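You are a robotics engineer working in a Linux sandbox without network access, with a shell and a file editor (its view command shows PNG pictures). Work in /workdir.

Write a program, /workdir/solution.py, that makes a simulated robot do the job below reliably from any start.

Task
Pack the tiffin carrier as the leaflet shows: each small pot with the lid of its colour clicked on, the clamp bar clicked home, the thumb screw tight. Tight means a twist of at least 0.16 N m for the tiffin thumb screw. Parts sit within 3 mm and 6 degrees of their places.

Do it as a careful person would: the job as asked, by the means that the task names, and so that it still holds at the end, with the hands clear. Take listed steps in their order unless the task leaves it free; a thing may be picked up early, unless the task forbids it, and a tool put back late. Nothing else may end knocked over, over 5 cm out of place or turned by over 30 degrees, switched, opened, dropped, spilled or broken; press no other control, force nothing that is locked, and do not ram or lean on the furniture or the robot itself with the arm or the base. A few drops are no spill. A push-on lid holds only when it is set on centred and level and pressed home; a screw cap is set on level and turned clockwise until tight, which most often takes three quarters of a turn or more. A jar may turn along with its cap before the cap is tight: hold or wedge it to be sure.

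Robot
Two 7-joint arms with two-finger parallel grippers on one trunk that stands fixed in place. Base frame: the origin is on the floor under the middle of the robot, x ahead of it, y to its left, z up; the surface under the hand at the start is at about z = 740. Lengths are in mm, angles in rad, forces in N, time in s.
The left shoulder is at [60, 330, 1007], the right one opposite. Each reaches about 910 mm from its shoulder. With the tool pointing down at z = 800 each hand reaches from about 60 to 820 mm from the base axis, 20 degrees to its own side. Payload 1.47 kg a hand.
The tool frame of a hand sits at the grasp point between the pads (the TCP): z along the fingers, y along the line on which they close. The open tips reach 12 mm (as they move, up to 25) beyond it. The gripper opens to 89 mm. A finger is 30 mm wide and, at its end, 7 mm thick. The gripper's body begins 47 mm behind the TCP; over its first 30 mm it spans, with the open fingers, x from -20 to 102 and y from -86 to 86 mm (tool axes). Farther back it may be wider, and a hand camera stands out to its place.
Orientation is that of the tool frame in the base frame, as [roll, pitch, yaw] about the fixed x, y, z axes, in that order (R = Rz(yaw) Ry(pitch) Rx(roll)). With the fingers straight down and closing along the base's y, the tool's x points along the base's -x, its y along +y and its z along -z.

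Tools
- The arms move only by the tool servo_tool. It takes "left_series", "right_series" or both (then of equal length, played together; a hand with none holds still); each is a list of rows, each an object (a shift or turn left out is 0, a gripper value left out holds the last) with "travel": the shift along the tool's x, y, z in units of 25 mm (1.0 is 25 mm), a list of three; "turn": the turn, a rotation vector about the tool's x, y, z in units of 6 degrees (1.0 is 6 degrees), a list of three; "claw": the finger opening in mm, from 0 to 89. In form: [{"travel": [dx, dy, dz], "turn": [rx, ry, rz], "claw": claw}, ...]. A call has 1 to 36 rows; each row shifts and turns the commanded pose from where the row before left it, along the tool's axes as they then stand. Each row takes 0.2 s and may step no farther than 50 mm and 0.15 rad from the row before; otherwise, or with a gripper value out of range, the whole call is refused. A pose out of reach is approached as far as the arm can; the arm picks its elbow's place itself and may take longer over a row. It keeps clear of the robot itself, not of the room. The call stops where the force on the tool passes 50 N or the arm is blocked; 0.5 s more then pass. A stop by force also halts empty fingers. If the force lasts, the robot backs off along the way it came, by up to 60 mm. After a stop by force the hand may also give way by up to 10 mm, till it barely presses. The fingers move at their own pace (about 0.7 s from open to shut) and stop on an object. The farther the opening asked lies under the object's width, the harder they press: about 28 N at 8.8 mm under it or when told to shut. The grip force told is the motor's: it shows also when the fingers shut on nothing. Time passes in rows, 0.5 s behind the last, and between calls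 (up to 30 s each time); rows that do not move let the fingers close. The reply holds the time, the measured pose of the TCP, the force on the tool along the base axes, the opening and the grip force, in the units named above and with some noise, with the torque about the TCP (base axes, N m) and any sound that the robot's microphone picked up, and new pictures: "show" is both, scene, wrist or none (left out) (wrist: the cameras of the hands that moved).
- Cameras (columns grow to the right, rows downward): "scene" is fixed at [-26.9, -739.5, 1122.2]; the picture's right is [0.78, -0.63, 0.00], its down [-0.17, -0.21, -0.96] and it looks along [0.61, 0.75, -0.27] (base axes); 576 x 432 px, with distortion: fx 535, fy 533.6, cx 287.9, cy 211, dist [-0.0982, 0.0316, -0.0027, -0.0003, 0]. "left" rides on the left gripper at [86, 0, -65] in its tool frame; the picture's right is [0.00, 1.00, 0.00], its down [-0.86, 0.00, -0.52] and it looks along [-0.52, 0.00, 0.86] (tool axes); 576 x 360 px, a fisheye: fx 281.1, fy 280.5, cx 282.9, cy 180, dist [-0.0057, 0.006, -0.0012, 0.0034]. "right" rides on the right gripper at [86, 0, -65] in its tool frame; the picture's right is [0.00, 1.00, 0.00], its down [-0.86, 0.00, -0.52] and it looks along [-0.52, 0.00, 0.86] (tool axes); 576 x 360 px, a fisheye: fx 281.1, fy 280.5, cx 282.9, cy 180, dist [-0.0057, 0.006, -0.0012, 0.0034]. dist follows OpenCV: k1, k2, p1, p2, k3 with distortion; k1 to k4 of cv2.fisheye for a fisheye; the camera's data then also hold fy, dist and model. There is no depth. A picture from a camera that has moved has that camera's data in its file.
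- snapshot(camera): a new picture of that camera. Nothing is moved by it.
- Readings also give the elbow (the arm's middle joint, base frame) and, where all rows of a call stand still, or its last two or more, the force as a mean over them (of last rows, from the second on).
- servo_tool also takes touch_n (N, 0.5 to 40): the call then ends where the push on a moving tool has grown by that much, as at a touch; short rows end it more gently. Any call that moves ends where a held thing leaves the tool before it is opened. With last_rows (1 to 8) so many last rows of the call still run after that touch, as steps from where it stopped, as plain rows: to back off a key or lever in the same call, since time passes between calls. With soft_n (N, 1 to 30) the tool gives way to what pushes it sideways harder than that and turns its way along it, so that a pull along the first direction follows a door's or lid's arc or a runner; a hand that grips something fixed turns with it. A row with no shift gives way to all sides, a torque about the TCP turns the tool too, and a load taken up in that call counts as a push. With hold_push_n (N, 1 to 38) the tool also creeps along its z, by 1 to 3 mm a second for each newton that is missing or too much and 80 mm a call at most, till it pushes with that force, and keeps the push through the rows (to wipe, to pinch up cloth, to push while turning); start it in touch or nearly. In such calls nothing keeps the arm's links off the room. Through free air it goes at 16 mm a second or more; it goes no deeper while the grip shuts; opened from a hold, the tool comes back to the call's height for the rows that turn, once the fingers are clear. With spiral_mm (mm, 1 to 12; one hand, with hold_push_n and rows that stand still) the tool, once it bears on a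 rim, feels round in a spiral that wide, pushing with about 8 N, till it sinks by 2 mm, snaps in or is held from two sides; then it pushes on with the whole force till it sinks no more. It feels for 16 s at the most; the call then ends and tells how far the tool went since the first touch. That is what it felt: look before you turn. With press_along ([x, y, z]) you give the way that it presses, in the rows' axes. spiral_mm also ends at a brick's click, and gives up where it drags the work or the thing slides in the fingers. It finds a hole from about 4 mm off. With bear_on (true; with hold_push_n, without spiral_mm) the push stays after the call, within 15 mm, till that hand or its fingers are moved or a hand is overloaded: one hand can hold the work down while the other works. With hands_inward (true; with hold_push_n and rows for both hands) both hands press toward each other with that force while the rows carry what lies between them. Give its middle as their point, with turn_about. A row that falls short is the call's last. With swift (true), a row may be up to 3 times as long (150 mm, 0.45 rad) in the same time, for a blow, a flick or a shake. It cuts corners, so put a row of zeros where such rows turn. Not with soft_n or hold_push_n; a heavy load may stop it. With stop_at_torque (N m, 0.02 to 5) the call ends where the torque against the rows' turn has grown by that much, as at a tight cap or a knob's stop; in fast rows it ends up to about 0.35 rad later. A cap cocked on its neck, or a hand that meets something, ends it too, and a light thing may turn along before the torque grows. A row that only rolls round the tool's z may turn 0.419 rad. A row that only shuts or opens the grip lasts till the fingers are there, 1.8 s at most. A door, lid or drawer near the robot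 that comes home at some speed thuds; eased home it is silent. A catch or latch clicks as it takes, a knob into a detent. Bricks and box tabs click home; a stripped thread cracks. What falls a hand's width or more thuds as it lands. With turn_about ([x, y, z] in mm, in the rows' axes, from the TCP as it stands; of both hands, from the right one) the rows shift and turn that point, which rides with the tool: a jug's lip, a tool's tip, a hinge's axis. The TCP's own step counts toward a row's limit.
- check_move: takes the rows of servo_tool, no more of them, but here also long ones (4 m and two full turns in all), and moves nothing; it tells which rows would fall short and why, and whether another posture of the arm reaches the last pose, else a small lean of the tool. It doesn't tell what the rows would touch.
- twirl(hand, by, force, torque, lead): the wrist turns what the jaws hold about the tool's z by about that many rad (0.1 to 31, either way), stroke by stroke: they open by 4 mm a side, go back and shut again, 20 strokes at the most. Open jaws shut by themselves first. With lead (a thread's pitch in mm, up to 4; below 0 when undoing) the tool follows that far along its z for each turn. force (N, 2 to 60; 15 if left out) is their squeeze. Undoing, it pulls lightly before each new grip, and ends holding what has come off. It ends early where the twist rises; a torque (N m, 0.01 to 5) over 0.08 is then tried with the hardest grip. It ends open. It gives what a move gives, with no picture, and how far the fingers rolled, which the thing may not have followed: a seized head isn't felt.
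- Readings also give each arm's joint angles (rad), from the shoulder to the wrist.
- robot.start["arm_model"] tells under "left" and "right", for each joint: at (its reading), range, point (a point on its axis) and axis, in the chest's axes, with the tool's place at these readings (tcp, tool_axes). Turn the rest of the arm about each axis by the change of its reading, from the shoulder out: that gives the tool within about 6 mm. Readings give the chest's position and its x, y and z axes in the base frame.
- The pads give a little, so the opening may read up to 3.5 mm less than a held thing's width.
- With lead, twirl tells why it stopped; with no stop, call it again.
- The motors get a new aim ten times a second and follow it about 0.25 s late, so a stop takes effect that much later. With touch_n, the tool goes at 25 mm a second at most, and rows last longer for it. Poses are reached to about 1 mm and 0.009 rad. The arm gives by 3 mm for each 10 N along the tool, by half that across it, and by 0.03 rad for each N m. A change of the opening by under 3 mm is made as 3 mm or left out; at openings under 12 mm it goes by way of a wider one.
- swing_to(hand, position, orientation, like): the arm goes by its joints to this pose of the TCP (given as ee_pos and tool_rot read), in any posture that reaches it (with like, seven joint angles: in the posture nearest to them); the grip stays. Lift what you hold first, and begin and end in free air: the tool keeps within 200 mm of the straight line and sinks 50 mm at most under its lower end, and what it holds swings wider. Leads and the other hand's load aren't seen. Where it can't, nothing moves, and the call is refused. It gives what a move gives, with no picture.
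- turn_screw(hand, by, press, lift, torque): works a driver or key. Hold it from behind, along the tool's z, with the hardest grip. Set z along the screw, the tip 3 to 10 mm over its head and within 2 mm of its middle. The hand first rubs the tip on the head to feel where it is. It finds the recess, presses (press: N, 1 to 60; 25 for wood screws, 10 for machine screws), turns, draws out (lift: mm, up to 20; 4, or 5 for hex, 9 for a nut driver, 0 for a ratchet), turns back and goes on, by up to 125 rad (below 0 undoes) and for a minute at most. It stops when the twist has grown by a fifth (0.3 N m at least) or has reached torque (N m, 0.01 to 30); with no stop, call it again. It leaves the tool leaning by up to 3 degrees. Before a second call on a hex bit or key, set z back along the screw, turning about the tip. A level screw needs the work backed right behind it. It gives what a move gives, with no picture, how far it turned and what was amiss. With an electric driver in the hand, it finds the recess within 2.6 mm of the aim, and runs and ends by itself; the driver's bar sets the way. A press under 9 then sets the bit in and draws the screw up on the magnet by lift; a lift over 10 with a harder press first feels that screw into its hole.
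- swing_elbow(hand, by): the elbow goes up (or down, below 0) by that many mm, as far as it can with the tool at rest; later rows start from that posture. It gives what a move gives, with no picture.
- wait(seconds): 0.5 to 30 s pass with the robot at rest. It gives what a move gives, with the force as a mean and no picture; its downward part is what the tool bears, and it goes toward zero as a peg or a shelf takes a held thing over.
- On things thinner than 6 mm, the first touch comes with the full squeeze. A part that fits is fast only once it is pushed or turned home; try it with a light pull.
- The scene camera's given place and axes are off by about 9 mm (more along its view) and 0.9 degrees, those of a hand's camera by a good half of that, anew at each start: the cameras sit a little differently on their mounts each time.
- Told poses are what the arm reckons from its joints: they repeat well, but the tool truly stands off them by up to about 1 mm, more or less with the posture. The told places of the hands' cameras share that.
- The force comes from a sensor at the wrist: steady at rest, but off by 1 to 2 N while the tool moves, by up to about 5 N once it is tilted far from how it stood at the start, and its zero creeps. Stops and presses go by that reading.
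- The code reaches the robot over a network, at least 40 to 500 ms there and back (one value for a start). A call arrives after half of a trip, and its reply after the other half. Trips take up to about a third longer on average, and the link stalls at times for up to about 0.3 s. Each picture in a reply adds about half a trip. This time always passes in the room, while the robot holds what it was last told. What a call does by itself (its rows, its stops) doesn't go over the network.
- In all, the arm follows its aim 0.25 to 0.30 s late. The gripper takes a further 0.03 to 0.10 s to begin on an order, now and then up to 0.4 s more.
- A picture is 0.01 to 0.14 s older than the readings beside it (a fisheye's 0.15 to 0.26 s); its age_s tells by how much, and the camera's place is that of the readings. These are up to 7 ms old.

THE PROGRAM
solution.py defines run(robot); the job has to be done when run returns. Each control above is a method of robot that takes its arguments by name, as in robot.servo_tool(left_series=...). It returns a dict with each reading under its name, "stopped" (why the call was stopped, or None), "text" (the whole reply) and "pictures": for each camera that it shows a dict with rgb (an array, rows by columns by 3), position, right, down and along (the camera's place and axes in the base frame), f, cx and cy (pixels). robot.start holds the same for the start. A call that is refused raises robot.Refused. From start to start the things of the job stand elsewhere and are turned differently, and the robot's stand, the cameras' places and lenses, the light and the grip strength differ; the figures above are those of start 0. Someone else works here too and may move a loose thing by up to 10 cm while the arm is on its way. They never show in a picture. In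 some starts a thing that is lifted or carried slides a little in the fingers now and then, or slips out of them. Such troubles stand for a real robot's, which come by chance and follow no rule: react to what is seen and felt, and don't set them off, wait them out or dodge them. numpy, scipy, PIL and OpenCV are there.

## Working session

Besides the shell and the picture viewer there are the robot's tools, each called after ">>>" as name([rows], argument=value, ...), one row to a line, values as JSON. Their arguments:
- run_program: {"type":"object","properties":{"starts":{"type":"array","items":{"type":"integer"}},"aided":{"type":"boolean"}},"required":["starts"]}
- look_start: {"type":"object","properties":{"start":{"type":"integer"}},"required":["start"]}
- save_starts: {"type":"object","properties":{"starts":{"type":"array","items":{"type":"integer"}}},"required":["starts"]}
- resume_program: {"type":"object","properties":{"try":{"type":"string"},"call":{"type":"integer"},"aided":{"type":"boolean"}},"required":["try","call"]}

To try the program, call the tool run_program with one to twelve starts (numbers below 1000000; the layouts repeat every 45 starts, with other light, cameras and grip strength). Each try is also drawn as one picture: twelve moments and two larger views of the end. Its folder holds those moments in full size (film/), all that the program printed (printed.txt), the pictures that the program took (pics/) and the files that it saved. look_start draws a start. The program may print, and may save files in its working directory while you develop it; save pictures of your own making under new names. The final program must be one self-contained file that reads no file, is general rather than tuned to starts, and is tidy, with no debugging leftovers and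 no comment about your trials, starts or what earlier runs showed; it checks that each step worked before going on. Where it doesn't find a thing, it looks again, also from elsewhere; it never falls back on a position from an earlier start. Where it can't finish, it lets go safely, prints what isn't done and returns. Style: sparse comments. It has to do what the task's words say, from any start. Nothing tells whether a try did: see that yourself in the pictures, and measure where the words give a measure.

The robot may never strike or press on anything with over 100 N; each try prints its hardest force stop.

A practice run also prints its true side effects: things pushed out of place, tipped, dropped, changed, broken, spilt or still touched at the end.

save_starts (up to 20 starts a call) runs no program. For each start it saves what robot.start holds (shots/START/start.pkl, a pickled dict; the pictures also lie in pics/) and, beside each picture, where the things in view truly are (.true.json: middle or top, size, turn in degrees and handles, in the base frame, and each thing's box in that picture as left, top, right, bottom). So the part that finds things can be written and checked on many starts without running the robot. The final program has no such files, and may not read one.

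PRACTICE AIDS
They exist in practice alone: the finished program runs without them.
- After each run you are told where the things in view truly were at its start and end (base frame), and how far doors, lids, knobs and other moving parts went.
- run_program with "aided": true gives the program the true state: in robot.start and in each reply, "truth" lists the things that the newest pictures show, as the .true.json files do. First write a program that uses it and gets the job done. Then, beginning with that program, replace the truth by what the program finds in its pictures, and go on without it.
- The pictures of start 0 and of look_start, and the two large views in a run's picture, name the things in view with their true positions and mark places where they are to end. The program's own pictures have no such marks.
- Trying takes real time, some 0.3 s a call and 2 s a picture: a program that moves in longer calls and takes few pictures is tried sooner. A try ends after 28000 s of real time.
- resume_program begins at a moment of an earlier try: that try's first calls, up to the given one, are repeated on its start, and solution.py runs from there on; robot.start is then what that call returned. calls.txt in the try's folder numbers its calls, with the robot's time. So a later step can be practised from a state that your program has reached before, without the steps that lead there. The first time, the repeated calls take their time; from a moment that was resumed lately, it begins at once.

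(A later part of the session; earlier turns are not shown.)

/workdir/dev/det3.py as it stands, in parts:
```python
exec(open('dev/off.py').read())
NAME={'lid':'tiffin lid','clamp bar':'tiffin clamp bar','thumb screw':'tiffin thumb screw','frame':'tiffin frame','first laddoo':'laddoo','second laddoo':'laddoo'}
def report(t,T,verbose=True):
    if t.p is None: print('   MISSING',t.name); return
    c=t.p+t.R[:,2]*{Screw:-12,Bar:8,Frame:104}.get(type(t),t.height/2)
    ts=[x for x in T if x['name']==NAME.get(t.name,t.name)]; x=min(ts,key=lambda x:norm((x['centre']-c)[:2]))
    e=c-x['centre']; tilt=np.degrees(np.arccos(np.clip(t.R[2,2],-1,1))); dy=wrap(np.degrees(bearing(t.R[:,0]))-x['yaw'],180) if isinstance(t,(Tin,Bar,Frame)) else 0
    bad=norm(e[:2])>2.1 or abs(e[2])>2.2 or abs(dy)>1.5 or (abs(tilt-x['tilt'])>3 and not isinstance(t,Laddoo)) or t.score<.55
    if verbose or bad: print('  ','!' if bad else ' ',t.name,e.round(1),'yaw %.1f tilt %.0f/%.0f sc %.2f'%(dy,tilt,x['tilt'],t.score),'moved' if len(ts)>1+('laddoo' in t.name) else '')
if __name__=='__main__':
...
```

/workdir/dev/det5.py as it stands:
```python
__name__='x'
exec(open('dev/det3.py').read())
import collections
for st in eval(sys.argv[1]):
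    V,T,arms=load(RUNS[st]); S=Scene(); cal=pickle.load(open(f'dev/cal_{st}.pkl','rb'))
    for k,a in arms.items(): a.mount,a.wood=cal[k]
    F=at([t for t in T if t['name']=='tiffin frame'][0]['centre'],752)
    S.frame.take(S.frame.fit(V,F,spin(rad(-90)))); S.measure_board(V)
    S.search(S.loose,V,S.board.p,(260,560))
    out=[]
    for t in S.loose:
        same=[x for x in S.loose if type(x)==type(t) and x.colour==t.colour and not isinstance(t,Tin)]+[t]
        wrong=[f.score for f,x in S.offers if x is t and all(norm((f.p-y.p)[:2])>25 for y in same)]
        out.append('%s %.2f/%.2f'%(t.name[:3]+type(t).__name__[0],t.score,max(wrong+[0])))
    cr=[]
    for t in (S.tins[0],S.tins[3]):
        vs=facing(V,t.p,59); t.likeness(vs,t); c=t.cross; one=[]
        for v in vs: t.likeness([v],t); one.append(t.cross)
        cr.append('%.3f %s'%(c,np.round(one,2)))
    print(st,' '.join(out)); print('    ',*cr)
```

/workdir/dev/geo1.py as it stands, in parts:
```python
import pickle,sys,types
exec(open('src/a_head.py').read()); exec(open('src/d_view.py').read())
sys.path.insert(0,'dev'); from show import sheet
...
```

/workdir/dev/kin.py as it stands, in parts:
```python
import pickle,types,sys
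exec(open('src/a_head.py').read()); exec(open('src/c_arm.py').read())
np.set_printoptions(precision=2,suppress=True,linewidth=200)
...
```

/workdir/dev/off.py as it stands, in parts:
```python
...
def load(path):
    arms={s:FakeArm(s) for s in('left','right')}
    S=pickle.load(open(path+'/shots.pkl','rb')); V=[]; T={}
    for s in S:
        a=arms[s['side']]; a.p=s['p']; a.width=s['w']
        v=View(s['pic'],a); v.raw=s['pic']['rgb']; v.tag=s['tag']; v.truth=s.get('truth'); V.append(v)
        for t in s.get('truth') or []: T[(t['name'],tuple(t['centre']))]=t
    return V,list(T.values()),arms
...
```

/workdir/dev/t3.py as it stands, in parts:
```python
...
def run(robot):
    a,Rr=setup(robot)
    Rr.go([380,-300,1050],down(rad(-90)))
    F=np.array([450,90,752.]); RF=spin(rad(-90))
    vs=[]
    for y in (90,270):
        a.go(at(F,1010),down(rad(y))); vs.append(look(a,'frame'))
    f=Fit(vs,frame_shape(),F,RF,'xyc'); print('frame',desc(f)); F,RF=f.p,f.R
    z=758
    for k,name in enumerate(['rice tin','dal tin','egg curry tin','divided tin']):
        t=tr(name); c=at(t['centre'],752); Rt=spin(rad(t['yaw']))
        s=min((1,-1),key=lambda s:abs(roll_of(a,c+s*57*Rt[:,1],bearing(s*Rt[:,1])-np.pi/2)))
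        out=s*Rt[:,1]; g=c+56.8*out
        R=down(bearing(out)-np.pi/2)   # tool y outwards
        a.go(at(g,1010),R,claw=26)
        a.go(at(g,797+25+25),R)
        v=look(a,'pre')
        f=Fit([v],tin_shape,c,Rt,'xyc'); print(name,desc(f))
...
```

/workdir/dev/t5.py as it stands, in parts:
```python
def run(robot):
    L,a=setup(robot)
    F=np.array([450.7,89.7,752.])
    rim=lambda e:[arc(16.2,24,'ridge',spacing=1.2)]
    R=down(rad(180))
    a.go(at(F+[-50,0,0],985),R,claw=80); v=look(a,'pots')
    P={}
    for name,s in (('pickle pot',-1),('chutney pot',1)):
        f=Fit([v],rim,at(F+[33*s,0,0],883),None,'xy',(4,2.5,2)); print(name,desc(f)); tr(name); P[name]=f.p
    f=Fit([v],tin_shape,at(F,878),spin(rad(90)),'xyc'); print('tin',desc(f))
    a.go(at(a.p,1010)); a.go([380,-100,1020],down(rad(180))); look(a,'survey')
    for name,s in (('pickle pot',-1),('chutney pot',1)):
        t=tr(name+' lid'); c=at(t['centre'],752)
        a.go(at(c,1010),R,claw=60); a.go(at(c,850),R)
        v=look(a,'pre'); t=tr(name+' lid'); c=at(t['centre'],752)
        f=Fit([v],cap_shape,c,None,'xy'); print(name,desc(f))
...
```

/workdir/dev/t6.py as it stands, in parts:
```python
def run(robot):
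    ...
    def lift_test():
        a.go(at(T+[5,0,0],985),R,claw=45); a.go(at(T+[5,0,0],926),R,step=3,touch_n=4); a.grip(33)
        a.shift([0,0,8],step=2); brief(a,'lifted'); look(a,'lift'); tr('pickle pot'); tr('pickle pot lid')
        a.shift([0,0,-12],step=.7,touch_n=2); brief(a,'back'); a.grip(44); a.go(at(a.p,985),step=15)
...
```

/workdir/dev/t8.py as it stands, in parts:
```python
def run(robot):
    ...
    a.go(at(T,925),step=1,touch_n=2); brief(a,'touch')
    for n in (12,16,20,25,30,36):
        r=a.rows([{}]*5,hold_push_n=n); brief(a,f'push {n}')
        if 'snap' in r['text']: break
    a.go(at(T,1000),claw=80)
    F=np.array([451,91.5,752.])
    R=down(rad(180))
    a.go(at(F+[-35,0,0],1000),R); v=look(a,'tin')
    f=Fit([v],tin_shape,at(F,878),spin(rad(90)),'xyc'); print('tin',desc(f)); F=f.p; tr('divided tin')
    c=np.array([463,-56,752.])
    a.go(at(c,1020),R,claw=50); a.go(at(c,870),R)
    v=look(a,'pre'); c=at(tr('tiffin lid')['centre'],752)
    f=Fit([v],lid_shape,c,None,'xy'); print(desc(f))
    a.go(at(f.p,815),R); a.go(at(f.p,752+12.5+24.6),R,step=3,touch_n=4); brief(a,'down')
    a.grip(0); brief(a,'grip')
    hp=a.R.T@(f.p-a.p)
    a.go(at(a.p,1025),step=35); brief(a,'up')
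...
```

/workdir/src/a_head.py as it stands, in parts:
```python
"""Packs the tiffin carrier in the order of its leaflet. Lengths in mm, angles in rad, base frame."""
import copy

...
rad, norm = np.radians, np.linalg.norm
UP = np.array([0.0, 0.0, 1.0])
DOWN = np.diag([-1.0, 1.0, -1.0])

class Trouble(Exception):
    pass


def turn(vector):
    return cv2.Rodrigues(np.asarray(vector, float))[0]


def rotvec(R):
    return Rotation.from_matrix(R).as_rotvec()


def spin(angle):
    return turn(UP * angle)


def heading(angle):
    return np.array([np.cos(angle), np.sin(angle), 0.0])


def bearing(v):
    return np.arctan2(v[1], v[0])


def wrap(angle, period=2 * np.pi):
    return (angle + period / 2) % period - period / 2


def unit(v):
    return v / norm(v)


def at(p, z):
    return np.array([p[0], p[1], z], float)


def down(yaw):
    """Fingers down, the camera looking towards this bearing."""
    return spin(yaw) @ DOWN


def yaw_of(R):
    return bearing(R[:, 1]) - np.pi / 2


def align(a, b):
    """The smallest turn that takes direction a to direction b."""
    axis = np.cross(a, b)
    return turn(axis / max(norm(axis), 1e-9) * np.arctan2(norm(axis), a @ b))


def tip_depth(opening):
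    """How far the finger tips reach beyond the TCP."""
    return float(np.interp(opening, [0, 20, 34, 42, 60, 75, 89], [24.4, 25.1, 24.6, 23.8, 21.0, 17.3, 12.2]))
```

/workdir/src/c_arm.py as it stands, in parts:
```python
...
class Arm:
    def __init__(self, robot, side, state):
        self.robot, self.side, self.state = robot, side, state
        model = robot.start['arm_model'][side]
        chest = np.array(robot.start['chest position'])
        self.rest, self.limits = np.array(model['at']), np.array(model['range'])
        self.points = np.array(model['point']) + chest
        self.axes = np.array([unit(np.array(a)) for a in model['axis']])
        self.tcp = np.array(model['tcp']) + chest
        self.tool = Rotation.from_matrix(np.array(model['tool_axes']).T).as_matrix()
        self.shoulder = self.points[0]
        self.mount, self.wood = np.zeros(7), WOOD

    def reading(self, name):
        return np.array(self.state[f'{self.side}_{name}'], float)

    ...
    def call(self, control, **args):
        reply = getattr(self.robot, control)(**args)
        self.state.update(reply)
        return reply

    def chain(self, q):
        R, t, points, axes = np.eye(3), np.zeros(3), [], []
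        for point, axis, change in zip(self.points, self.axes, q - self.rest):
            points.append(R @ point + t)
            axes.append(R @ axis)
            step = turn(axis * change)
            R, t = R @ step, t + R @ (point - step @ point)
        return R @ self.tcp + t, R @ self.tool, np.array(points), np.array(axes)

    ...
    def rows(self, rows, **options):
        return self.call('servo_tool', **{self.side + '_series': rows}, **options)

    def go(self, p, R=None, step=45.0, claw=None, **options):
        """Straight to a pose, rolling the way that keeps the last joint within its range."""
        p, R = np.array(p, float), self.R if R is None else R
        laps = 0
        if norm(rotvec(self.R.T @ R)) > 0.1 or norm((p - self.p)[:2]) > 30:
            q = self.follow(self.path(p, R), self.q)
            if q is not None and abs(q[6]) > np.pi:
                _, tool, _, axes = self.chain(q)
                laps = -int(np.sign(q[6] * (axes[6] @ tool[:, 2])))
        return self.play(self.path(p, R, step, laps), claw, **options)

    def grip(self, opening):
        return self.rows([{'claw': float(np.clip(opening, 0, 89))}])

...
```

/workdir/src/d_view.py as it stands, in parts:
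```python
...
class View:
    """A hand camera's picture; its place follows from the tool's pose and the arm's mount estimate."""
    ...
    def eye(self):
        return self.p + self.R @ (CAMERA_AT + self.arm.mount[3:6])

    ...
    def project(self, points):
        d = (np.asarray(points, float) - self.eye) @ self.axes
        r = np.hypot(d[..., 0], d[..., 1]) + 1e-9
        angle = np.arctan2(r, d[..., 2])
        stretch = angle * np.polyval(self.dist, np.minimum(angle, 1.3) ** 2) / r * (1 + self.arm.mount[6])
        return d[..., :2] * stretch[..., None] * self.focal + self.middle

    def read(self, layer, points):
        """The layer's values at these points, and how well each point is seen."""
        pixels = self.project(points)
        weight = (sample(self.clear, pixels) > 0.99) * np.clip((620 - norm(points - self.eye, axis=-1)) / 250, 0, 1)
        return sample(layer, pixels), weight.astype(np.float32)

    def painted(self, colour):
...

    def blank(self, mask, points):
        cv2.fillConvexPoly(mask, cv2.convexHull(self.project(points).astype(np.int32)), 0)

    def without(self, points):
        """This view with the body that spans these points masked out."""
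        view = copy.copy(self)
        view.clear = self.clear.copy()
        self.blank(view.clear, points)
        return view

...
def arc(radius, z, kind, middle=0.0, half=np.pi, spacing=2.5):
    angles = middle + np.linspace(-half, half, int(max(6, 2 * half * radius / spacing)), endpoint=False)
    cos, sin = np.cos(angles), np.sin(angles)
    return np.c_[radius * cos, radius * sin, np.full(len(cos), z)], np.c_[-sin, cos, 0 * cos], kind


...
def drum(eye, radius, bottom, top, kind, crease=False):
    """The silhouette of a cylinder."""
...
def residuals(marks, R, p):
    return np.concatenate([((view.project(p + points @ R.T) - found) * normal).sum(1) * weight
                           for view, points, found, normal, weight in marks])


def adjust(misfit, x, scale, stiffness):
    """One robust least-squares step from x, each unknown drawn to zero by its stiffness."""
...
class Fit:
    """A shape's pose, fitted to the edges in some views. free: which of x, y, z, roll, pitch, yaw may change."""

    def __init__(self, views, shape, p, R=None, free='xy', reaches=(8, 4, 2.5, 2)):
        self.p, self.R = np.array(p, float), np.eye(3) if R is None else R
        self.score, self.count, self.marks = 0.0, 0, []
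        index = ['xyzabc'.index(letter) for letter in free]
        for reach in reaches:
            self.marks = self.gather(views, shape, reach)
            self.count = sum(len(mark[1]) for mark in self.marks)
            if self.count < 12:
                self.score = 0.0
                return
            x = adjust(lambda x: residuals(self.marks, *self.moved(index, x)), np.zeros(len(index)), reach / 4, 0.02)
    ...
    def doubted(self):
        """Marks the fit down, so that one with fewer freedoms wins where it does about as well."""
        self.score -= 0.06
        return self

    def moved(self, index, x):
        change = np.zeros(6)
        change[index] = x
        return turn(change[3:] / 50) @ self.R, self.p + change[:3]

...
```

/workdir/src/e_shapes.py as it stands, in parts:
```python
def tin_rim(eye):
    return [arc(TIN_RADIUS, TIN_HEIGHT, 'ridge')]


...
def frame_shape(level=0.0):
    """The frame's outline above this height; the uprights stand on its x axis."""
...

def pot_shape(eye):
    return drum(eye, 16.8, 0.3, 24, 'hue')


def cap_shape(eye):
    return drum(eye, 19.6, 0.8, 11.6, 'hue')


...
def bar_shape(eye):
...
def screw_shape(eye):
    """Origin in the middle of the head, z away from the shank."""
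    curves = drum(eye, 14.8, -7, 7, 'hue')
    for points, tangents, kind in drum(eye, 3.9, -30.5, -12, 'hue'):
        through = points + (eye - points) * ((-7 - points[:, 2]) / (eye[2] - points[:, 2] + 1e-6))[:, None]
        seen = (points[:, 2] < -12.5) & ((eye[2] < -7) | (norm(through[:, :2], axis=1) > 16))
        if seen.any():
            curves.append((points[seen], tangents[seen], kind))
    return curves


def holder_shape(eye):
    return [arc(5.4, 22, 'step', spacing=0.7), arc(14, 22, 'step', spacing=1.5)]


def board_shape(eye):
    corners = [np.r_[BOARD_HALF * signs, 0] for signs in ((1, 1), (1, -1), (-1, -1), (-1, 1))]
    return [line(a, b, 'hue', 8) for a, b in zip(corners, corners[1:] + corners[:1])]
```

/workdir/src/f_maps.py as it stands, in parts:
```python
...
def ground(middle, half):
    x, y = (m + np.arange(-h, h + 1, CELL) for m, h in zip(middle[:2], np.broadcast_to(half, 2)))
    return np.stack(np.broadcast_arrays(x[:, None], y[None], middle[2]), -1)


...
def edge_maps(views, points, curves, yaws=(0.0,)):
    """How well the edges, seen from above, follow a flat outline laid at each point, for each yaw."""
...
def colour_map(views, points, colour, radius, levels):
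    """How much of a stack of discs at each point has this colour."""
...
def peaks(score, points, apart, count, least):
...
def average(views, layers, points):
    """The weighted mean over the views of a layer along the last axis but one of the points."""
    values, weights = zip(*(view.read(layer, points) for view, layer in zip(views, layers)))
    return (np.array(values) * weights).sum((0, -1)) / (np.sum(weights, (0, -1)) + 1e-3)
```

```bash
cd /workdir && python3 - <<'EOF'
s=open('src/a_head.py').read()
s=s.replace('''class Trouble(Exception):
    pass
''','''class Trouble(Exception):
    """A step has gone wrong; it may be tried again."""
''')
s=s.replace('''def tip_depth(opening):''','''def angle_between(R, other):
    return norm(rotvec(R.T @ other))


def tip_depth(opening):''')
open('src/a_head.py','w').write(s)

s=open('src/c_arm.py').read()
s=s.replace('''        self.shoulder = self.points[0]
''','''        self.shoulder, self.sign = self.points[0], 1 if side == 'left' else -1
''')
s=s.replace('''    def chain(self, q):''','''    def roll(self, p, R):
        """The wrist's roll away from the middle of its range."""
        return wrap(yaw_of(R) - bearing(p - self.shoulder) - np.pi)

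    def spare(self, p):
        """How much farther out the hand could reach at this place."""
        return np.interp(p[2], [770, 900, 960, 1030, 1100], [718, 702, 686, 658, 620]) - norm((p - self.shoulder)[:2])

    def within(self, p):
        return p + min(0, self.spare(p)) * heading(bearing(p - self.shoulder))

    def chain(self, q):''')
s=s.replace('''        reply = getattr(self.robot, control)(**args)
        self.state.update(reply)
        return reply
''','''        reply = getattr(self.robot, control)(**args)
        self.state.update(reply)
        return reply
''')
old=s[s.index("    def grip(self, opening):"):]
s=s.replace(old,'''    def move(self, p, R=None, **options):
        """A move through free air."""
        stopped = self.go(p, R, **options)['stopped']
        if stopped:
            raise Trouble(stopped)

    def rise(self, z, step=30.0):
        if self.p[2] < z - 2:
            if self.spare(at(self.p, z)) < 0 and self.p[2] < 840:
                self.move(at(self.p, 860), step=step)
            self.move(self.within(at(self.p, z)), step=step)

    def travel(self, p, R, **options):
        """Over the carrier to a pose at least as high."""
        self.rise(CRUISE)
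        self.move(self.within(p), R, **options)

    def settle(self, p, R):
        for _ in range(4):
            if norm(self.p - p) < 0.5 and angle_between(self.R, R) < 0.006:
                break
            self.move(p, R)

    def feel(self, p, R, step, force):
        """Moves till it touches something; tells whether it did."""
        stopped = self.go(p, R, step=step, touch_n=force)['stopped']
        if stopped and 'as was asked' not in stopped:
            raise Trouble(stopped)
        return bool(stopped)

    def grip(self, opening):
        return self.rows([{'claw': float(np.clip(opening, 0, 89))}])

    def look(self):
        return View(self.rows([{}], show='wrist')['pictures'][self.side], self)
''')
s=s.replace("norm(rotvec(self.R.T @ R)) > 0.1","angle_between(self.R, R) > 0.1")
open('src/c_arm.py','w').write(s)

s=open('src/d_view.py').read()
s=s.replace('''    def blank(self, mask, points):
        cv2.fillConvexPoly(mask, cv2.convexHull(self.project(points).astype(np.int32)), 0)
''','''    def blank(self, mask, points):
        points = points[(points - self.eye) @ self.axes[:, 2] > 0.1 * norm(points - self.eye, axis=1)]
        if len(points) > 2:
            cv2.fillConvexPoly(mask, cv2.convexHull(self.project(points).astype(np.int32)), 0)
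''')
s=s.replace('''    """A shape's pose, fitted to the edges in some views. free: which of x, y, z, roll, pitch, yaw may change."""

    def __init__(self, views, shape, p, R=None, free='xy', reaches=(8, 4, 2.5, 2)):
        self.p, self.R = np.array(p, float), np.eye(3) if R is None else R
''','''    """A shape's pose, fitted to the edges in some views. It may shift along x, y, z and turn about them: a, b, c."""

    def __init__(self, views, shape, p, R=None, free='xy', reaches=(8, 4, 2.5, 2), axes=np.eye(3)):
        self.p, self.R, self.axes = np.array(p, float), np.eye(3) if R is None else R, axes
''')
s=s.replace("return turn(change[3:] / 50) @ self.R, self.p + change[:3]","return turn(self.axes @ change[3:] / 50) @ self.R, self.p + self.axes @ change[:3]")
open('src/d_view.py','w').write(s)

s=open('src/e_shapes.py').read()
s=s.replace('''def pot_shape(eye):
    return drum(eye, 16.8, 0.3, 24, 'hue')
''','''def pot_shape(eye):
    return drum(eye, 16.8, 0.3, 24, 'hue') + [arc(16.2, 24, 'ridge', bearing(eye), 1.3, 1.2)]


def pot_rim(eye):
    return [arc(16.2, 24, 'ridge', spacing=1.2)]
''')
old=s[s.index("def holder_shape"):s.index("def board_shape")]
s=s.replace(old,'''def screw_head(eye):
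    return drum(eye, 14.8, -7, 7, 'hue')


''')
s=s.replace('''    curves = drum(eye, 14.8, -7, 7, 'hue')
    for points''','''    curves = screw_head(eye)
    for points''')
open('src/e_shapes.py','w').write(s)
EOF
cat > src/b_dims.py <<'EOF'


BOARD, TABLE, CRUISE = 752.0, 740.0, 1010.0
TIN_RADIUS, TIN_HEIGHT, TIN_PITCH, TIN_FLOOR, LUG_TOP = 57.3, 45.0, 40.0, 5.0, 38.3
BASE_HEIGHT, FRAME_HEIGHT = 6.3, 209.0
COMPARTMENT = 33.0
# In the frame's axes: the board's middle and half size. In the board's: the screw's holder and the bar's rests.
BOARD_MIDDLE, BOARD_HALF = np.array([0.0, -50.0, 0.0]), np.array([430.0, 165.0])
FIXTURES = [(385, -60, 22, 15), (305, 85, 12, 22), (385, 85, 12, 22)]
EOF
cat > src/g_things.py <<'EOF'


# ---------------------------------------------------------------- things

YAWS = rad(np.arange(0, 360, 10))
Grasp = namedtuple('Grasp', 'p R opening direct cost')


class Thing:
    """A loose part. Its origin is the middle of its underside; depth is how far the finger tips go below its top."""
    free, loose, in_hand = 'xy', 'xyzab', 'xyzb'
    offset, round = 0.0, True

    def __init__(self, name, colour=None):
        self.name, self.colour = name, colour
        self.p, self.R = None, np.eye(3)

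    def take(self, fit):
        self.p, self.R = fit.p, fit.R

    def blocks(self):
        """Upright cylinders (x, y, top, radius) that hold it."""
        return [(*self.p[:2], self.p[2] + self.height + self.radius * norm(self.R[:2, 2]), self.radius)]

    def hull(self):
        return np.vstack([arc(self.radius + 2, z, 'step', spacing=self.radius / 4)[0] for z in (-1, self.height + 1)])

    def cue(self, views, points):
        return colour_map(views, points, self.colour, self.radius - 2, (2, self.height - 2))

    def share(self, views, colour, points):
        return average(views, [view.painted(colour) for view in views], points.reshape(1, -1, 3))[0]

    def likeness(self, views, fit):
        inside = fit.p + arc(0.75 * self.radius, self.height / 2, 'step')[0] @ fit.R.T
        return min(1.0, 3 * self.share(views, self.colour, inside))

    def fit(self, views, p, R=None, free=None, reaches=(8, 4, 2.5, 2)):
        return Fit(views, self.shape, p, R, free or self.free, reaches)

    def guesses(self, views, p, inside):
        """Fits for each way it may rest there: on the board, on the table, or tipped over the board's edge."""
        fits = [self.fit(views, at(p, BOARD))] if inside > -12 else []
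        if inside < 20 - self.radius:
            fits.append(self.fit(views, at(p, TABLE)))
        if -self.radius - 10 < inside < 15:
            fits.append(self.fit(views, at(p, BOARD - 4), free=self.loose).doubted())
        return fits

    def grasp(self, point, R, offset, depth, direct=True, cost=0.0, opening=None):
        opening = opening or self.width + 12
        return Grasp(point - R @ [offset, 0, tip_depth(self.width) - depth], R, opening, direct, cost)

    def grasps(self):
        top, tilt = self.p + self.R[:, 2] * self.height, align(UP, self.R[:, 2])
        for yaw in YAWS:
            yield self.grasp(top, tilt @ down(yaw), self.offset, self.depth)
            for lean in rad([-30, -15, 15, 30]):
                yield self.grasp(top, tilt @ down(yaw) @ turn([0, lean, 0]), -7 * np.sign(lean), self.depth - 2, False, 8 * abs(lean))


class Pot(Thing):
    radius, height, shape = 17.0, 24.0, staticmethod(pot_shape)
    width, squeeze, depth = 34.0, 29.0, 9.5


class Cap(Thing):
    radius, height, shape = 20.0, 11.6, staticmethod(cap_shape)
    width, squeeze, depth = 39.5, 33.0, 9.0


class Laddoo(Thing):
    radius, height, shape, loose, in_hand = 17.0, 32.0, staticmethod(laddoo_shape), 'xyz', 'xyz'
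    width, squeeze, depth = 32.3, 30.3, 19.5

    def cue(self, views, points):
        return colour_map(views, points, self.colour, 14, (15,))


class Lid(Thing):
    radius, height, shape, in_hand = 59.0, 26.0, staticmethod(lid_shape), 'xyzab'
    width, squeeze, depth = 24.0, 0.0, 13.5

    def blocks(self):
        return [(*self.p[:2], self.p[2] + 12 + 59 * norm(self.R[:2, 2]), 59), (*self.p[:2], self.p[2] + 26, 12)]

    def cue(self, views, points):
        return edge_maps(views, points, [arc(58.6, 7.2, 'step')])[0]

    def likeness(self, views, fit):
        rings = np.array([fit.p + arc(r, z, 'step', spacing=r / 3)[0][:16] @ fit.R.T for r, z in ((6, 25), (45, 9))])
        knob, plate = average(views, [view.colour[..., 0] for view in views], rings)
        return float(np.clip(2.5 * (1 - knob / (plate + 1)), 0, 1))


class Frame(Thing):
    radius, height, free, shape = 60.0, FRAME_HEIGHT, 'xyc', staticmethod(frame_shape())

    def cue(self, views, points):
        return edge_maps(views, points, [arc(58, BASE_HEIGHT, 'step')])[0]


class Tin(Thing):
    radius, height, free, shape, in_hand = 59.0, TIN_HEIGHT, 'xyc', staticmethod(tin_shape), 'xyzabc'
    width, squeeze, depth, round = 5.7, 0.0, 16.0, False

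    def blocks(self):
        return super().blocks() + [(*(self.p + self.R @ [end * 63, 0, 41]), 14) for end in (-1, 1)]

    def hull(self):
        return np.vstack([super().hull(), [(x, y, z) for x in (-73, 73) for y in (-13, 13) for z in (25, 40)]])

    def cue(self, views, points):
        return np.maximum(*(weight * edge_maps(views, points + UP * z, tin_rim(None))[0] for weight, z in ((1, 0), (0.8, 6))))

    def fit(self, views, p, R=None, free=None, reaches=(8, 4, 2.5, 2)):
        if R is not None:
            return super().fit(views, p, R, free, reaches)
        rim = Fit(views, tin_rim, p, None, free or 'xy', reaches)
        turns = np.array([(rim.R @ spin(yaw)).T for yaw in rad(np.arange(0, 180, 0.75))])
        lugs = np.array([(end * x, y, LUG_TOP) for end in (-1, 1) for x in range(63, 71) for y in (-10.8, 10.8)])
        best = ridges(views, rim.p + lugs @ turns, 4 * turns[:, 1:2]).argmax()
        return super().fit(views, rim.p, turns[best].T, (free or 'xy') + 'c', (2.5, 2))

    def likeness(self, views, fit):
        inside = fit.p + ground(UP * 36, 24) @ fit.R.T
        red, yellow = (self.share(views, colour, inside) for colour in ('red', 'yellow'))
        if self.colour:
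            return float(np.clip(3 * yellow if self.colour == 'yellow' else 3 * red - yellow, 0, 1))
        ways = np.array([fit.R @ heading(rad(angle)) for angle in (45, 135, 225, 315)])
        walls = fit.p + fit.R[:, 2] * 17 + ways[:, None] * np.arange(6, 45)[:, None]
        divided = np.clip(np.median(ridges(views, walls, 3.5 * np.roll(ways, 1, 0)[:, None])) / 0.06 - 0.3, 0, 1)
        return float(np.clip(1 - 3 * max(red, yellow), 0, 1) * (divided if 'divided' in self.name else 1 - divided))

    def grasps(self):
        """By the wall, about midway between the lugs."""
        for side in (-90, 90):
            for off in (0, -15, 15, -45, 45):
                angle = rad(side + off)
                rim = self.p + self.R @ at(56.2 * heading(angle), TIN_HEIGHT)
                for way in (-1, 1):
                    R = self.R @ down(angle + way * np.pi / 2)
                    yield self.grasp(rim, R, 0, self.depth, abs(off) < 20, abs(off) / 5, 20)


class Bar(Thing):
    radius, height, free, shape, in_hand = 69.0, 16.0, 'xyc', staticmethod(bar_shape), 'xyzbc'
    width, squeeze, depth, round = 21.9, 0.0, 13.0, False
    yaws = rad(np.arange(0, 180, 7.5))

    def blocks(self):
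        return [(*(self.p + self.R @ [x, 0, 16]), 15) for x in np.linspace(-58, 58, 7)]

    def hull(self):
        return np.array([(x, y, z) for x in (-70, 0, 70) for y in (-14, 14) for z in (0, 16)], float)

    def cue(self, views, points):
        return edge_maps(views, points + UP * 6, bar_shape(UP * 300), self.yaws).max(0)

    def likeness(self, views, fit):
        return 1.0

    def guesses(self, views, p, inside):
        maps = edge_maps(views, ground(p + UP * 6, 80), bar_shape(UP * 300), self.yaws)
        R = spin(self.yaws[maps[:, 40, 40].argmax()])
        fits = [self.fit(views, at(p, z), R, reaches=(5, 3, 2)) for z in (BOARD + 10, BOARD, TABLE)]
        best = max(fits, key=lambda fit: fit.score)
        return fits + [self.fit(views, best.p, best.R, 'xyzabc', (4, 2.5, 2)).doubted()]

    def grasps(self):
        for yaw in (0, np.pi):
            for lean in rad([0, -20, 20]):
                R = self.R @ down(yaw) @ turn([0, lean, 0])
                yield self.grasp(self.p + self.R[:, 2] * 16, R, 0, self.depth - 15 * abs(lean), not lean, 8 * abs(lean))


class Screw(Thing):
    """Its origin is the middle of its head, and its z points away from the shank."""
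    radius, height, free, shape = 16.0, 15.0, 'xyc', staticmethod(screw_shape)
    squeeze = 0.0
    upended = property(lambda self: self.R[2, 2] < -0.9)
    width = property(lambda self: 8.0 if self.upended else 29.7)

    def blocks(self):
        return [(*(self.p - self.R[:, 2] * s + UP * r), r) for s, r in ((0, 16), (18, 6), (27, 6))]

    def hull(self):
        return np.vstack([arc(r, z, 'step')[0] for r, z in ((17, 8), (17, -8), (6, -32))])

    def cue(self, views, points):
        return colour_map(views, points, self.colour, 11, (8, 18))

    def likeness(self, views, fit):
        return min(1.0, 1.5 * self.share(views, self.colour, fit.p - fit.R[:, 2] * np.arange(0, 29, 2)[:, None]))

    def guesses(self, views, p, inside):
        """Lying level, leaning on its tip, on its head or in its holder."""
        layers, fits = [view.painted(self.colour) for view in views], []
        for floor in [z for z, may in ((BOARD, inside > -12), (TABLE, inside < 10)) if may]:
            for height, slope in ((14.8, 0), (16.4, 0.445)):
                head = at(p, floor + height)
                ways = np.array([unit(heading(angle) + UP * slope) for angle in rad(np.arange(0, 360, 6))])
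                shank = average(views, layers, head - ways[:, None] * np.arange(12, 30, 1.5)[:, None])
                fits += [self.fit(views, head, align(UP, ways[best])) for best in peaks(shank, ways, 0.7, 2, 0.05)]
            fits.append(self.fit(views, at(p, floor + 7), DOWN, 'xy'))
        fits.append(self.fit(views, at(p, BOARD + 29), None, 'xy').doubted())
        best = max(fits, key=lambda fit: fit.score * self.likeness(views, fit))
        loose = self.fit(views, best.p, best.R, 'xyzabc', (6, 3, 2)).doubted()
        return fits + [loose] if norm(loose.p - best.p) < 8 else fits

    def grasps(self):
        """By the head with the camera on the head's side, so that a level hand sets it upright."""
        axis = self.R[:, 2]
        if abs(axis[2]) > 0.9:
            for yaw in YAWS:
                if self.upended:
                    yield self.grasp(self.p - 24 * axis, down(yaw) @ turn([0, rad(-35), 0]), -2, 4, False)
                else:
                    yield self.grasp(self.p, down(yaw), 0, 5)
            return
        for way in (-1, 1):
            for lean in rad([0, -25, -12, 15, 30, 45]):
                R = down(bearing(way * axis)) @ turn([0, lean, 0])
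                direct = way < 0 and np.arccos(axis[2]) - lean < rad(97)
                yield self.grasp(self.p, R, 7 * way, 6, direct, 8 * abs(lean))
EOF
cat >> src/f_maps.py <<'EOF'


def ridges(views, points, across):
    """How much brighter each row of points is than what lies beside it."""
    light = [view.colour[..., 0] for view in views]
    on, left, right = (average(views, light, points + k * across) for k in (0, -1, 1))
    return (on - (left + right) / 2) / (np.median(on) + 10)
EOF
cat > src/h_scene.py <<'EOF'


# ---------------------------------------------------------------- the scene

MOUNT_SPREAD = np.array([0.01, 0.01, 0.01, 5, 5, 5, 0.01])


def facing(views, p, radius, least=0.3):
    """The views that best show what lies around a place."""
    ring = p + arc(radius, 10, 'step', spacing=radius / 3)[0][None]
    weights = np.array([view.read(view.clear, ring)[1].mean() for view in views])
    return [views[k] for k in np.argsort(-weights)[:8] if weights[k] > least]


def sighting(view, thing, p, R):
    """A fit in one view alone that bears with a camera not yet calibrated."""
    points = ground(at(p, BOARD), thing.radius + 34)
    cue = thing.cue([view], points) * (norm(points - at(p, BOARD), axis=-1) < 30)
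    return thing.fit([view], points[np.unravel_index(cue.argmax(), cue.shape)], R, 'xy', (6, 3, 2))


def calibrate(arm, views, things, rough):
    """Adjusts the camera's mount till all its views agree on where the things are."""
    views = [view for view in views if view.arm is arm]
    for first in (rough, False, False):
        seen = []
        for thing in things:
            fits = [sighting(view, thing, thing.p, thing.R) if first else thing.fit([view], thing.p, thing.R, 'xy', (4, 2))
                    for view in facing(views, thing.p, thing.radius)]
            marks = [mark for fit in fits for mark in fit.marks
                     if fit.score > 0.45 and fit.count > 30 and (first or norm(fit.p - thing.p) < 6)]
            if len(marks) > 1:
                seen.append((thing, marks))
        if not seen:
            return

        def misfit(x):
            arm.mount = x[:7] * MOUNT_SPREAD
            return np.concatenate([residuals(marks, spin(d[2] / 100) @ thing.R * (1 + d[3] / 100 * (1 - UP)), thing.p + at(d, 0))
                                   for (thing, marks), d in zip(seen, x[7:].reshape(-1, 4))])

        x = np.r_[arm.mount / MOUNT_SPREAD, np.zeros(4 * len(seen))]
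        for scale in (4, 1.5) if first else (0.7,):
            x = adjust(misfit, x, scale, np.r_[np.ones(7), np.tile([1e-3, 1e-3, 0.1, 1], len(seen))])
        arm.mount = x[:7] * MOUNT_SPREAD
        for (thing, _), d in zip(seen, x[7:].reshape(-1, 4)):
            thing.p, thing.R = thing.p + at(d, 0), spin(d[2] / 100) @ thing.R


@lru_cache
def hand_points(opening):
    """Points on the hand's outline in the tool frame."""
    half, tip = opening / 2, tip_depth(opening)
    link = np.interp(opening, [0, 26, 45, 89], [56, 63, 72, 87])
    boxes = [(-15, 15, half, half + 7, tip - 40, tip), (-4, 4, half, half + 12, tip - 40, tip - 8),
             (-10, 10, half, half + 32, tip - 52, tip - 38), (-8, 8, 0, link, -68, -42), (-25, 25, 0, 52, -80, -47),
             (-36, 36, 0, 52, -140, -80), (-56, -35, 0, 17, -120, -80), (30, 110, 0, 17, -100, -62), (-38, 38, 0, 38, -190, -140)]
    points = []
    for k, box in enumerate(boxes):
        axes = [np.linspace(a, b, int((b - a) / (8 if k < 2 else 18)) + 2) for a, b in np.reshape(box, (3, 2))]
        points.append(np.stack(np.meshgrid(*axes), -1).reshape(-1, 3))
    return np.vstack(points + [part * [1, -1, 1] for part in points])


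class Scene:
    def __init__(self):
        self.frame, self.board = Frame('frame'), None
        self.tins = [Tin('rice tin'), Tin('dal tin', 'yellow'), Tin('egg curry tin', 'red'), Tin('divided tin')]
        self.pots = [Pot('pickle pot', 'red'), Pot('chutney pot', 'green')]
        self.caps = [Cap('pickle pot lid', 'red'), Cap('chutney pot lid', 'green')]
        self.laddoos = [Laddoo('first laddoo', 'orange'), Laddoo('second laddoo', 'orange')]
        self.lid, self.bar, self.screw = Lid('lid'), Bar('clamp bar'), Screw('thumb screw', 'yellow')
        self.loose = self.tins + self.pots + self.caps + self.laddoos + [self.lid, self.bar, self.screw]
        self.packed = []

    @property
    def top(self):
        """The uppermost round part of the carrier."""
        return ([self.frame] + [thing for thing in self.packed if isinstance(thing, (Tin, Lid))])[-1]

    @property
    def level(self):
        return self.top.p[2] + (TIN_HEIGHT if isinstance(self.top, Tin) else 7)

    def pack(self, thing):
        if thing in self.loose:
            self.loose.remove(thing)
            self.packed.append(thing)

    def find_frame(self, views):
        points, best = ground([500, 70, BOARD], (320, 500)), (0.5, None)
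        for peak in peaks(self.frame.cue(views, points), points, 80, 12, 0.12):
            for yaw in rad([-90, -102, -78]):
                fits = [sighting(view, self.frame, points[peak], spin(yaw)) for view in facing(views, points[peak], 58)]
                score = sum(fit.score * fit.count for fit in fits) / (sum(fit.count for fit in fits) + 60)
                if score > best[0]:
                    best = score, max(fits, key=lambda fit: fit.score * fit.count)
        if best[1]:
            self.frame.take(best[1])
        return best[1] is not None

    def measure_board(self, views):
        self.board = Fit(views, board_shape, self.frame.p + self.frame.R @ BOARD_MIDDLE, self.frame.R, 'xyc', (8, 4, 2))
        wood = self.board.p + ground(np.zeros(3), BOARD_HALF - 20)[::6, ::6] @ self.board.R.T
        for arm in {view.arm for view in views}:
            tints, weights = zip(*(view.read(view.tint, wood) for view in views if view.arm is arm))
            arm.wood = np.median(np.array(tints)[np.array(weights) > 0.3], 0)

    def inside(self, p):
        """How far within the board's edge a place lies."""
        return (BOARD_HALF - np.abs((p - self.board.p) @ self.board.R)[..., :2]).min(-1)

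    def blocks(self, but=(), fixtures=True):
        frame = self.frame
        blocks = [(*frame.p[:2], self.level + 20 * (self.top is self.lid), 60)]
        for end in (-1, 1):
            blocks += [(*(frame.p + frame.R @ [end * 63, 0, FRAME_HEIGHT]), 9),
                       (*at(frame.p + frame.R[:, 0] * end * 63, self.level), 15)]
        if fixtures:
            blocks += [(*(self.board.p + self.board.R @ [x, y, z]), radius) for x, y, z, radius in FIXTURES]
        for thing in self.loose:
            if thing.p is not None and thing not in but:
                blocks += thing.blocks()
        return np.array(blocks)

    def clearance(self, points, blocks):
        """How much room these points have. The wall beyond the tins and the leaflet behind the board count too."""
        out = np.hypot(points[:, :1] - blocks[:, 0], points[:, 1:2] - blocks[:, 1]) - blocks[:, 3]
        local = (points - self.board.p) @ self.board.R
        return min(np.maximum(out, points[:, 2:] - blocks[:, 2] + 3).min(),
                   np.maximum(-self.inside(points), points[:, 2] - BOARD + 7).min(), points[:, 2].min() - TABLE + 7,
                   (BOARD_HALF[1] + 42 + 0.55 * local[:, 2] - local[:, 1]).min(), (BOARD_HALF[0] + 155 + local[:, 0]).min())

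    def unpacked(self, view):
        """The view with the stack masked out."""
        levels = np.linspace(BOARD, self.level, 6)
        stack = np.vstack([at(self.frame.p, 0) + arc(60, z, 'step', spacing=15)[0] for z in levels])
        return view.without(stack) if self.packed else view

    def rate(self, thing, views, fits):
        for fit in fits:
            fit.score *= thing.likeness(views, fit)
        return fits

    def candidates(self, thing, views, middle, half, count):
        """Fits of a thing around a place, away from the things already known."""
        points = ground(at(middle, BOARD), np.add(half, thing.radius))
        points[self.inside(points) < 0, 2] = TABLE
        cue, fits = thing.cue(views, points) * (np.abs(points - middle)[..., :2] <= half).all(-1), []
        for x, y, _, radius in self.blocks([thing], False):
            cue[np.hypot(points[..., 0] - x, points[..., 1] - y) < radius + (25 if thing.radius > 50 else 4)] = 0
        for peak in peaks(cue, points, min(1.6 * thing.radius, 80), count, 0.15):
            seen = facing(views, points[peak], thing.radius)
            if seen:
                fits += self.rate(thing, seen, thing.guesses(seen, points[peak], float(self.inside(points[peak]))))
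        return fits

    def search(self, things, views, middle, half, least=0.38, count=6):
        """Looks for things afresh; the surest match of each size is settled first. Gives those not found."""
        missing = list(things)
        for kinds in ((Tin, Lid), (Pot, Cap, Laddoo, Screw), Bar):
            offers = [(fit, thing) for thing in things if isinstance(thing, kinds)
                      for fit in self.candidates(thing, views, middle, half, count)]
            for fit, thing in sorted(offers, key=lambda offer: -offer[0].score):
                taken = any(norm((other.p - fit.p)[:2]) < 0.7 * (other.radius + thing.radius)
                            for other in things if isinstance(other, kinds) and other not in missing)
                if thing in missing and fit.score > least and not taken:
                    thing.take(fit)
                    missing.remove(thing)
        return missing

    def still_there(self, thing, view):
        fit, = self.rate(thing, [view], [thing.fit([view], thing.p, thing.R)])
        return fit.score > 0.38 and norm(fit.p - thing.p) < 6

    def refine(self, thing, views):
        inside = float(self.inside(thing.p))
        fits = [thing.fit(views, thing.p, thing.R)]
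        if inside < 15 or isinstance(thing, Screw):
            fits += thing.guesses(views, at(thing.p, BOARD if inside > 0 else TABLE), inside)
        thing.take(max(self.rate(thing, views, fits), key=lambda fit: fit.score))

    def review(self, view, but):
        """Follows up the things that are no longer where they were."""
        for thing in self.loose:
            if thing is not but and thing.p is not None and facing([view], thing.p, thing.radius, 0.65):
                if not self.still_there(thing, view):
                    self.search([thing], [view], thing.p, 120, 0.55, 3)

    def follow_carrier(self, views):
        """Measures the carrier's top ring again; False if it has been moved."""
        top = self.top
        ring = [arc(*{Frame: (58, BASE_HEIGHT, 'step'), Tin: (TIN_RADIUS, TIN_HEIGHT, 'ridge'), Lid: (58.6, 7.2, 'step')}[type(top)])]
        fit = Fit(views, lambda eye: ring, top.p, None, 'xy', (5, 3, 2))
        if fit.count < 45 or fit.score > 0.4 and norm(fit.p - top.p) < 4:
            if fit.count > 80 and top is not self.frame:
                top.p = fit.p
            return True
        points = ground(top.p, 170)
        for peak in peaks(edge_maps(views, points, ring)[0], points, 30, 3, 0.25):
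            found = Fit(views, lambda eye: ring, points[peak])
            if found.score > max(0.55, fit.score + 0.15):
                shift = found.p - top.p
                for thing in [self.frame] + self.packed:
                    thing.p = thing.p + shift
                return norm(shift) < 4
        return True

    def measure_frame(self, views):
        shape = frame_shape(self.level - BOARD if self.packed else 0)
        fit = Fit(views, shape, self.frame.p, self.frame.R, 'xyc', (6, 3, 2))
        if fit.score > 0.45 and fit.count > 40 and norm((fit.p - self.top.p)[:2]) < 4:
            self.frame.take(fit)
EOF
sed -i 's/^import copy$/import copy\nfrom collections import namedtuple\nfrom functools import lru_cache/' src/a_head.py
cat > src/m_job.py <<'EOF'


# ---------------------------------------------------------------- the job

class Hold:
    """A thing's pose in the hand. A round thing's y axis is taken along the line on which the fingers close."""

    def __init__(self, arm, thing):
        self.arm, self.thing, self.width = arm, thing, arm.width
        self.take(thing.p, thing.R)

    def take(self, p, R):
        if self.thing.round:
            x = unit(np.cross(self.arm.R[:, 1], R[:, 2]))
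            R = np.c_[x, np.cross(R[:, 2], x), R[:, 2]]
        self.p, self.R = self.arm.R.T @ (p - self.arm.p), self.arm.R.T @ R

    @property
    def pose(self):
        return self.arm.p + self.arm.R @ self.p, self.arm.R @ self.R

    @property
    def gripped(self):
        return self.arm.width > self.width - 1.5

    def hand(self, p, R):
        """The hand's pose that puts the thing at this pose."""
        return p - R @ self.R.T @ self.p, R @ self.R.T

    def measure(self, view):
        thing, (p, R) = self.thing, self.pose
        fit = max((Fit([view], thing.shape, p, R, thing.in_hand, reaches, view.R) for reaches in ((8, 4, 2.5, 2), (22, 12, 6, 3, 2))),
                  key=lambda fit: fit.score)
        if not self.gripped or fit.score < 0.3:
            raise Trouble(f'the {thing.name} is not seen in the hand')
        if thing.round and norm(fit.p - p) < 3 and norm(fit.R[:, 2] - R[:, 2]) < 0.07:
            fit = Fit([view], thing.shape, p, R, 'xy', (5, 2.5, 2), view.R)
        self.take(fit.p, fit.R)

    def mask(self, view):
        p, R = self.pose
        return view.without(p + self.thing.hull() @ R.T)


class Job:
    def __init__(self, robot):
        state = dict(robot.start)
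        self.arms = self.left, self.right = Arm(robot, 'left', state), Arm(robot, 'right', state)
        self.scene, self.arm, self.hold = Scene(), None, None

    def park(self):
        if self.arm:
            self.arm.travel(np.array([340, 400 * self.arm.sign, 1060.0]), down(np.pi), claw=89)
        self.arm = None

    def use(self, arm):
        if self.arm is not arm:
            self.park()
        self.arm = arm
        return arm

    def arm_for(self, p):
        """The arm on that side of the carrier, unless only the other one reaches."""
        near, far = self.arms if p[1] > self.scene.frame.p[1] + 60 else self.arms[::-1]
        return near if near.spare(p) > min(0, far.spare(p)) else far

    def view_from(self, arm, p, yaw):
        self.use(arm)
        if p[2] >= CRUISE or norm((arm.p - p)[:2]) > 20:
            arm.travel(at(p, max(p[2], CRUISE)), down(yaw), claw=89)
        if p[2] < CRUISE:
            arm.move(arm.within(p), down(yaw))
        return self.scene.unpacked(arm.look()) if self.scene.packed else arm.look()

    # finding things

    def survey(self):
        scene, views = self.scene, []
        for dx in (0, 80, -80):
            for arm, stations in ((self.left, [(450, 200, 270), (540, 280, 180), (450, 300, 90)]),
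                                  (self.right, [(450, -100, 90), (520, -180, 180), (430, -180, 270)])):
                views += [self.view_from(arm, np.array([x + dx, y, 1060.0]), rad(yaw)) for x, y, yaw in stations]
            if scene.find_frame(views):
                break
        else:
            raise Trouble('the frame is not found')
        over_frame = [(0, 0, CRUISE, 270), (0, 0, CRUISE, 90)]
        for arm, stations in ((self.right, [(-110, -390, CRUISE, 270), (-70, -390, CRUISE, 180)]
                               + [(-60, -250, 880, yaw) for yaw in (90, 180, 270)] + over_frame),
                              (self.left, [(-50, 290, 900, yaw) for yaw in (90, 180, 270)] + over_frame)):
            views += [self.view_from(arm, at(scene.frame.p, z) + [dx, dy, 0], rad(yaw)) for dx, dy, z, yaw in stations]
            calibrate(arm, views, [scene.frame], True)
        scene.measure_board(views)
        missing = scene.search(scene.loose, views, scene.board.p, (260, 580))
        flat = [thing for thing in scene.loose if thing not in missing and thing.p[2] == BOARD and scene.inside(thing.p) > 5]
        for arm in (self.right, self.left):
            calibrate(arm, views, [scene.frame] + flat, False)
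        scene.measure_frame(views[-2:])
        for thing in missing:
            self.hunt(thing)

    def hunt(self, thing):
        """Looks for a thing around where it was last, then all over the table."""
        scene, views, last = self.scene, [], thing.p
        if last is not None:
            arm = self.arm_for(last)
            for yaw in (180, 180 + 70 * arm.sign, 180 - 70 * arm.sign):
                spot = at(last, CRUISE + 20) + 10 * heading(rad(yaw))
                views.append(self.view_from(arm, spot, bearing(spot - arm.shoulder) + rad(yaw)))
                if not scene.search([thing], views, last, 170):
                    return
        for dy in (-420, -250, -80, 120, 290, 420):
            arm = self.left if dy > 0 else self.right
            for dx, yaw in ((-90, 180), (40, 180), (-60, 90 * -arm.sign)):
                views.append(self.view_from(arm, at(scene.board.p, CRUISE + 10) + [dx + 50, dy, 0], rad(yaw)))
            if not scene.search([thing], views, scene.board.p + [0, dy, 0], 330, 0.45):
                return
        raise Trouble(f'the {thing.name} is not found')

    # taking and setting down

    def choose_grasp(self, arm, thing, failed):
        scene = self.scene
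        blocks = scene.blocks([thing])

        def merit(grasp):
            roll = abs(arm.roll(grasp.p, grasp.R))
            if roll > 2.45:
                return -np.inf
            room = scene.clearance(grasp.p + hand_points(grasp.opening) @ grasp.R.T, blocks)
            return (min(room, 12) + 5 * min(room - 5, 0) + 2 * min(arm.spare(grasp.p), 0) + 12 * grasp.direct - grasp.cost
                    - 1.5 * roll - 1.5 * angle_between(arm.R, grasp.R) - 15 * sum(angle_between(R, grasp.R) < 0.35 for R in failed))

        return max(thing.grasps(), key=merit)

    def approach(self, arm, thing, failed):
        """Comes down over a thing in stages, looking at each; gives the grasp, or None if the thing has moved."""
        scene, views = self.scene, []
        grasp = self.choose_grasp(arm, thing, failed)
        arm.travel(at(grasp.p, CRUISE), down(yaw_of(grasp.R)), claw=grasp.opening)
        heights = [95, 38]
        while True:
            views.append(scene.unpacked(arm.look()))
            if len(views) == 1:
                scene.review(views[0], thing)
            if facing(views[-1:], thing.p, thing.radius):
                if not scene.still_there(thing, views[-1]):
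                    if scene.search([thing], views[-1:], thing.p, 130, 0.45, 3):
                        self.hunt(thing)
                    if len(views) > 1:
                        return None
                scene.refine(thing, views[-2:] if scene.inside(thing.p) > 15 else views)
            last, grasp = grasp, self.choose_grasp(arm, thing, failed)
            if len(views) > 1 and (norm(grasp.p - last.p) > 20 or angle_between(grasp.R, last.R) > 0.4):
                return None
            if not heights:
                return grasp
            if len(views) == 1 and (norm(grasp.p - last.p) > 20 or angle_between(grasp.R, last.R) > 0.4):
                if self.arm is not arm or self.arm_for(thing.p) is not arm:
                    return None
                arm.travel(at(grasp.p, CRUISE), down(yaw_of(grasp.R)), claw=grasp.opening)
            arm.move(arm.within(grasp.p + UP * heights.pop(0)), grasp.R, claw=grasp.opening)

    def take(self, thing):
        """Grips a thing and lifts it; tells whether it can go to its place as it is held."""
        failed = []
        for _ in range(8):
            if thing.p is None:
                self.hunt(thing)
            arm = self.use(self.arm_for(thing.p))
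            grasp = self.approach(arm, thing, failed)
            if grasp is None:
                continue
            arm.settle(grasp.p + UP * 24, grasp.R)
            if not arm.feel(grasp.p, grasp.R, 3, 5):
                arm.settle(grasp.p, grasp.R)
            if norm(arm.p - grasp.p) < 2.5:
                arm.grip(thing.squeeze)
                if abs(arm.width - thing.width) < 2.5:
                    self.hold = Hold(arm, thing)
                    arm.move(arm.p + UP * 25, step=8)
                    return grasp.direct
                arm.grip(grasp.opening)
            failed.append(grasp.R)
        raise Trouble(f'the {thing.name} could not be gripped')

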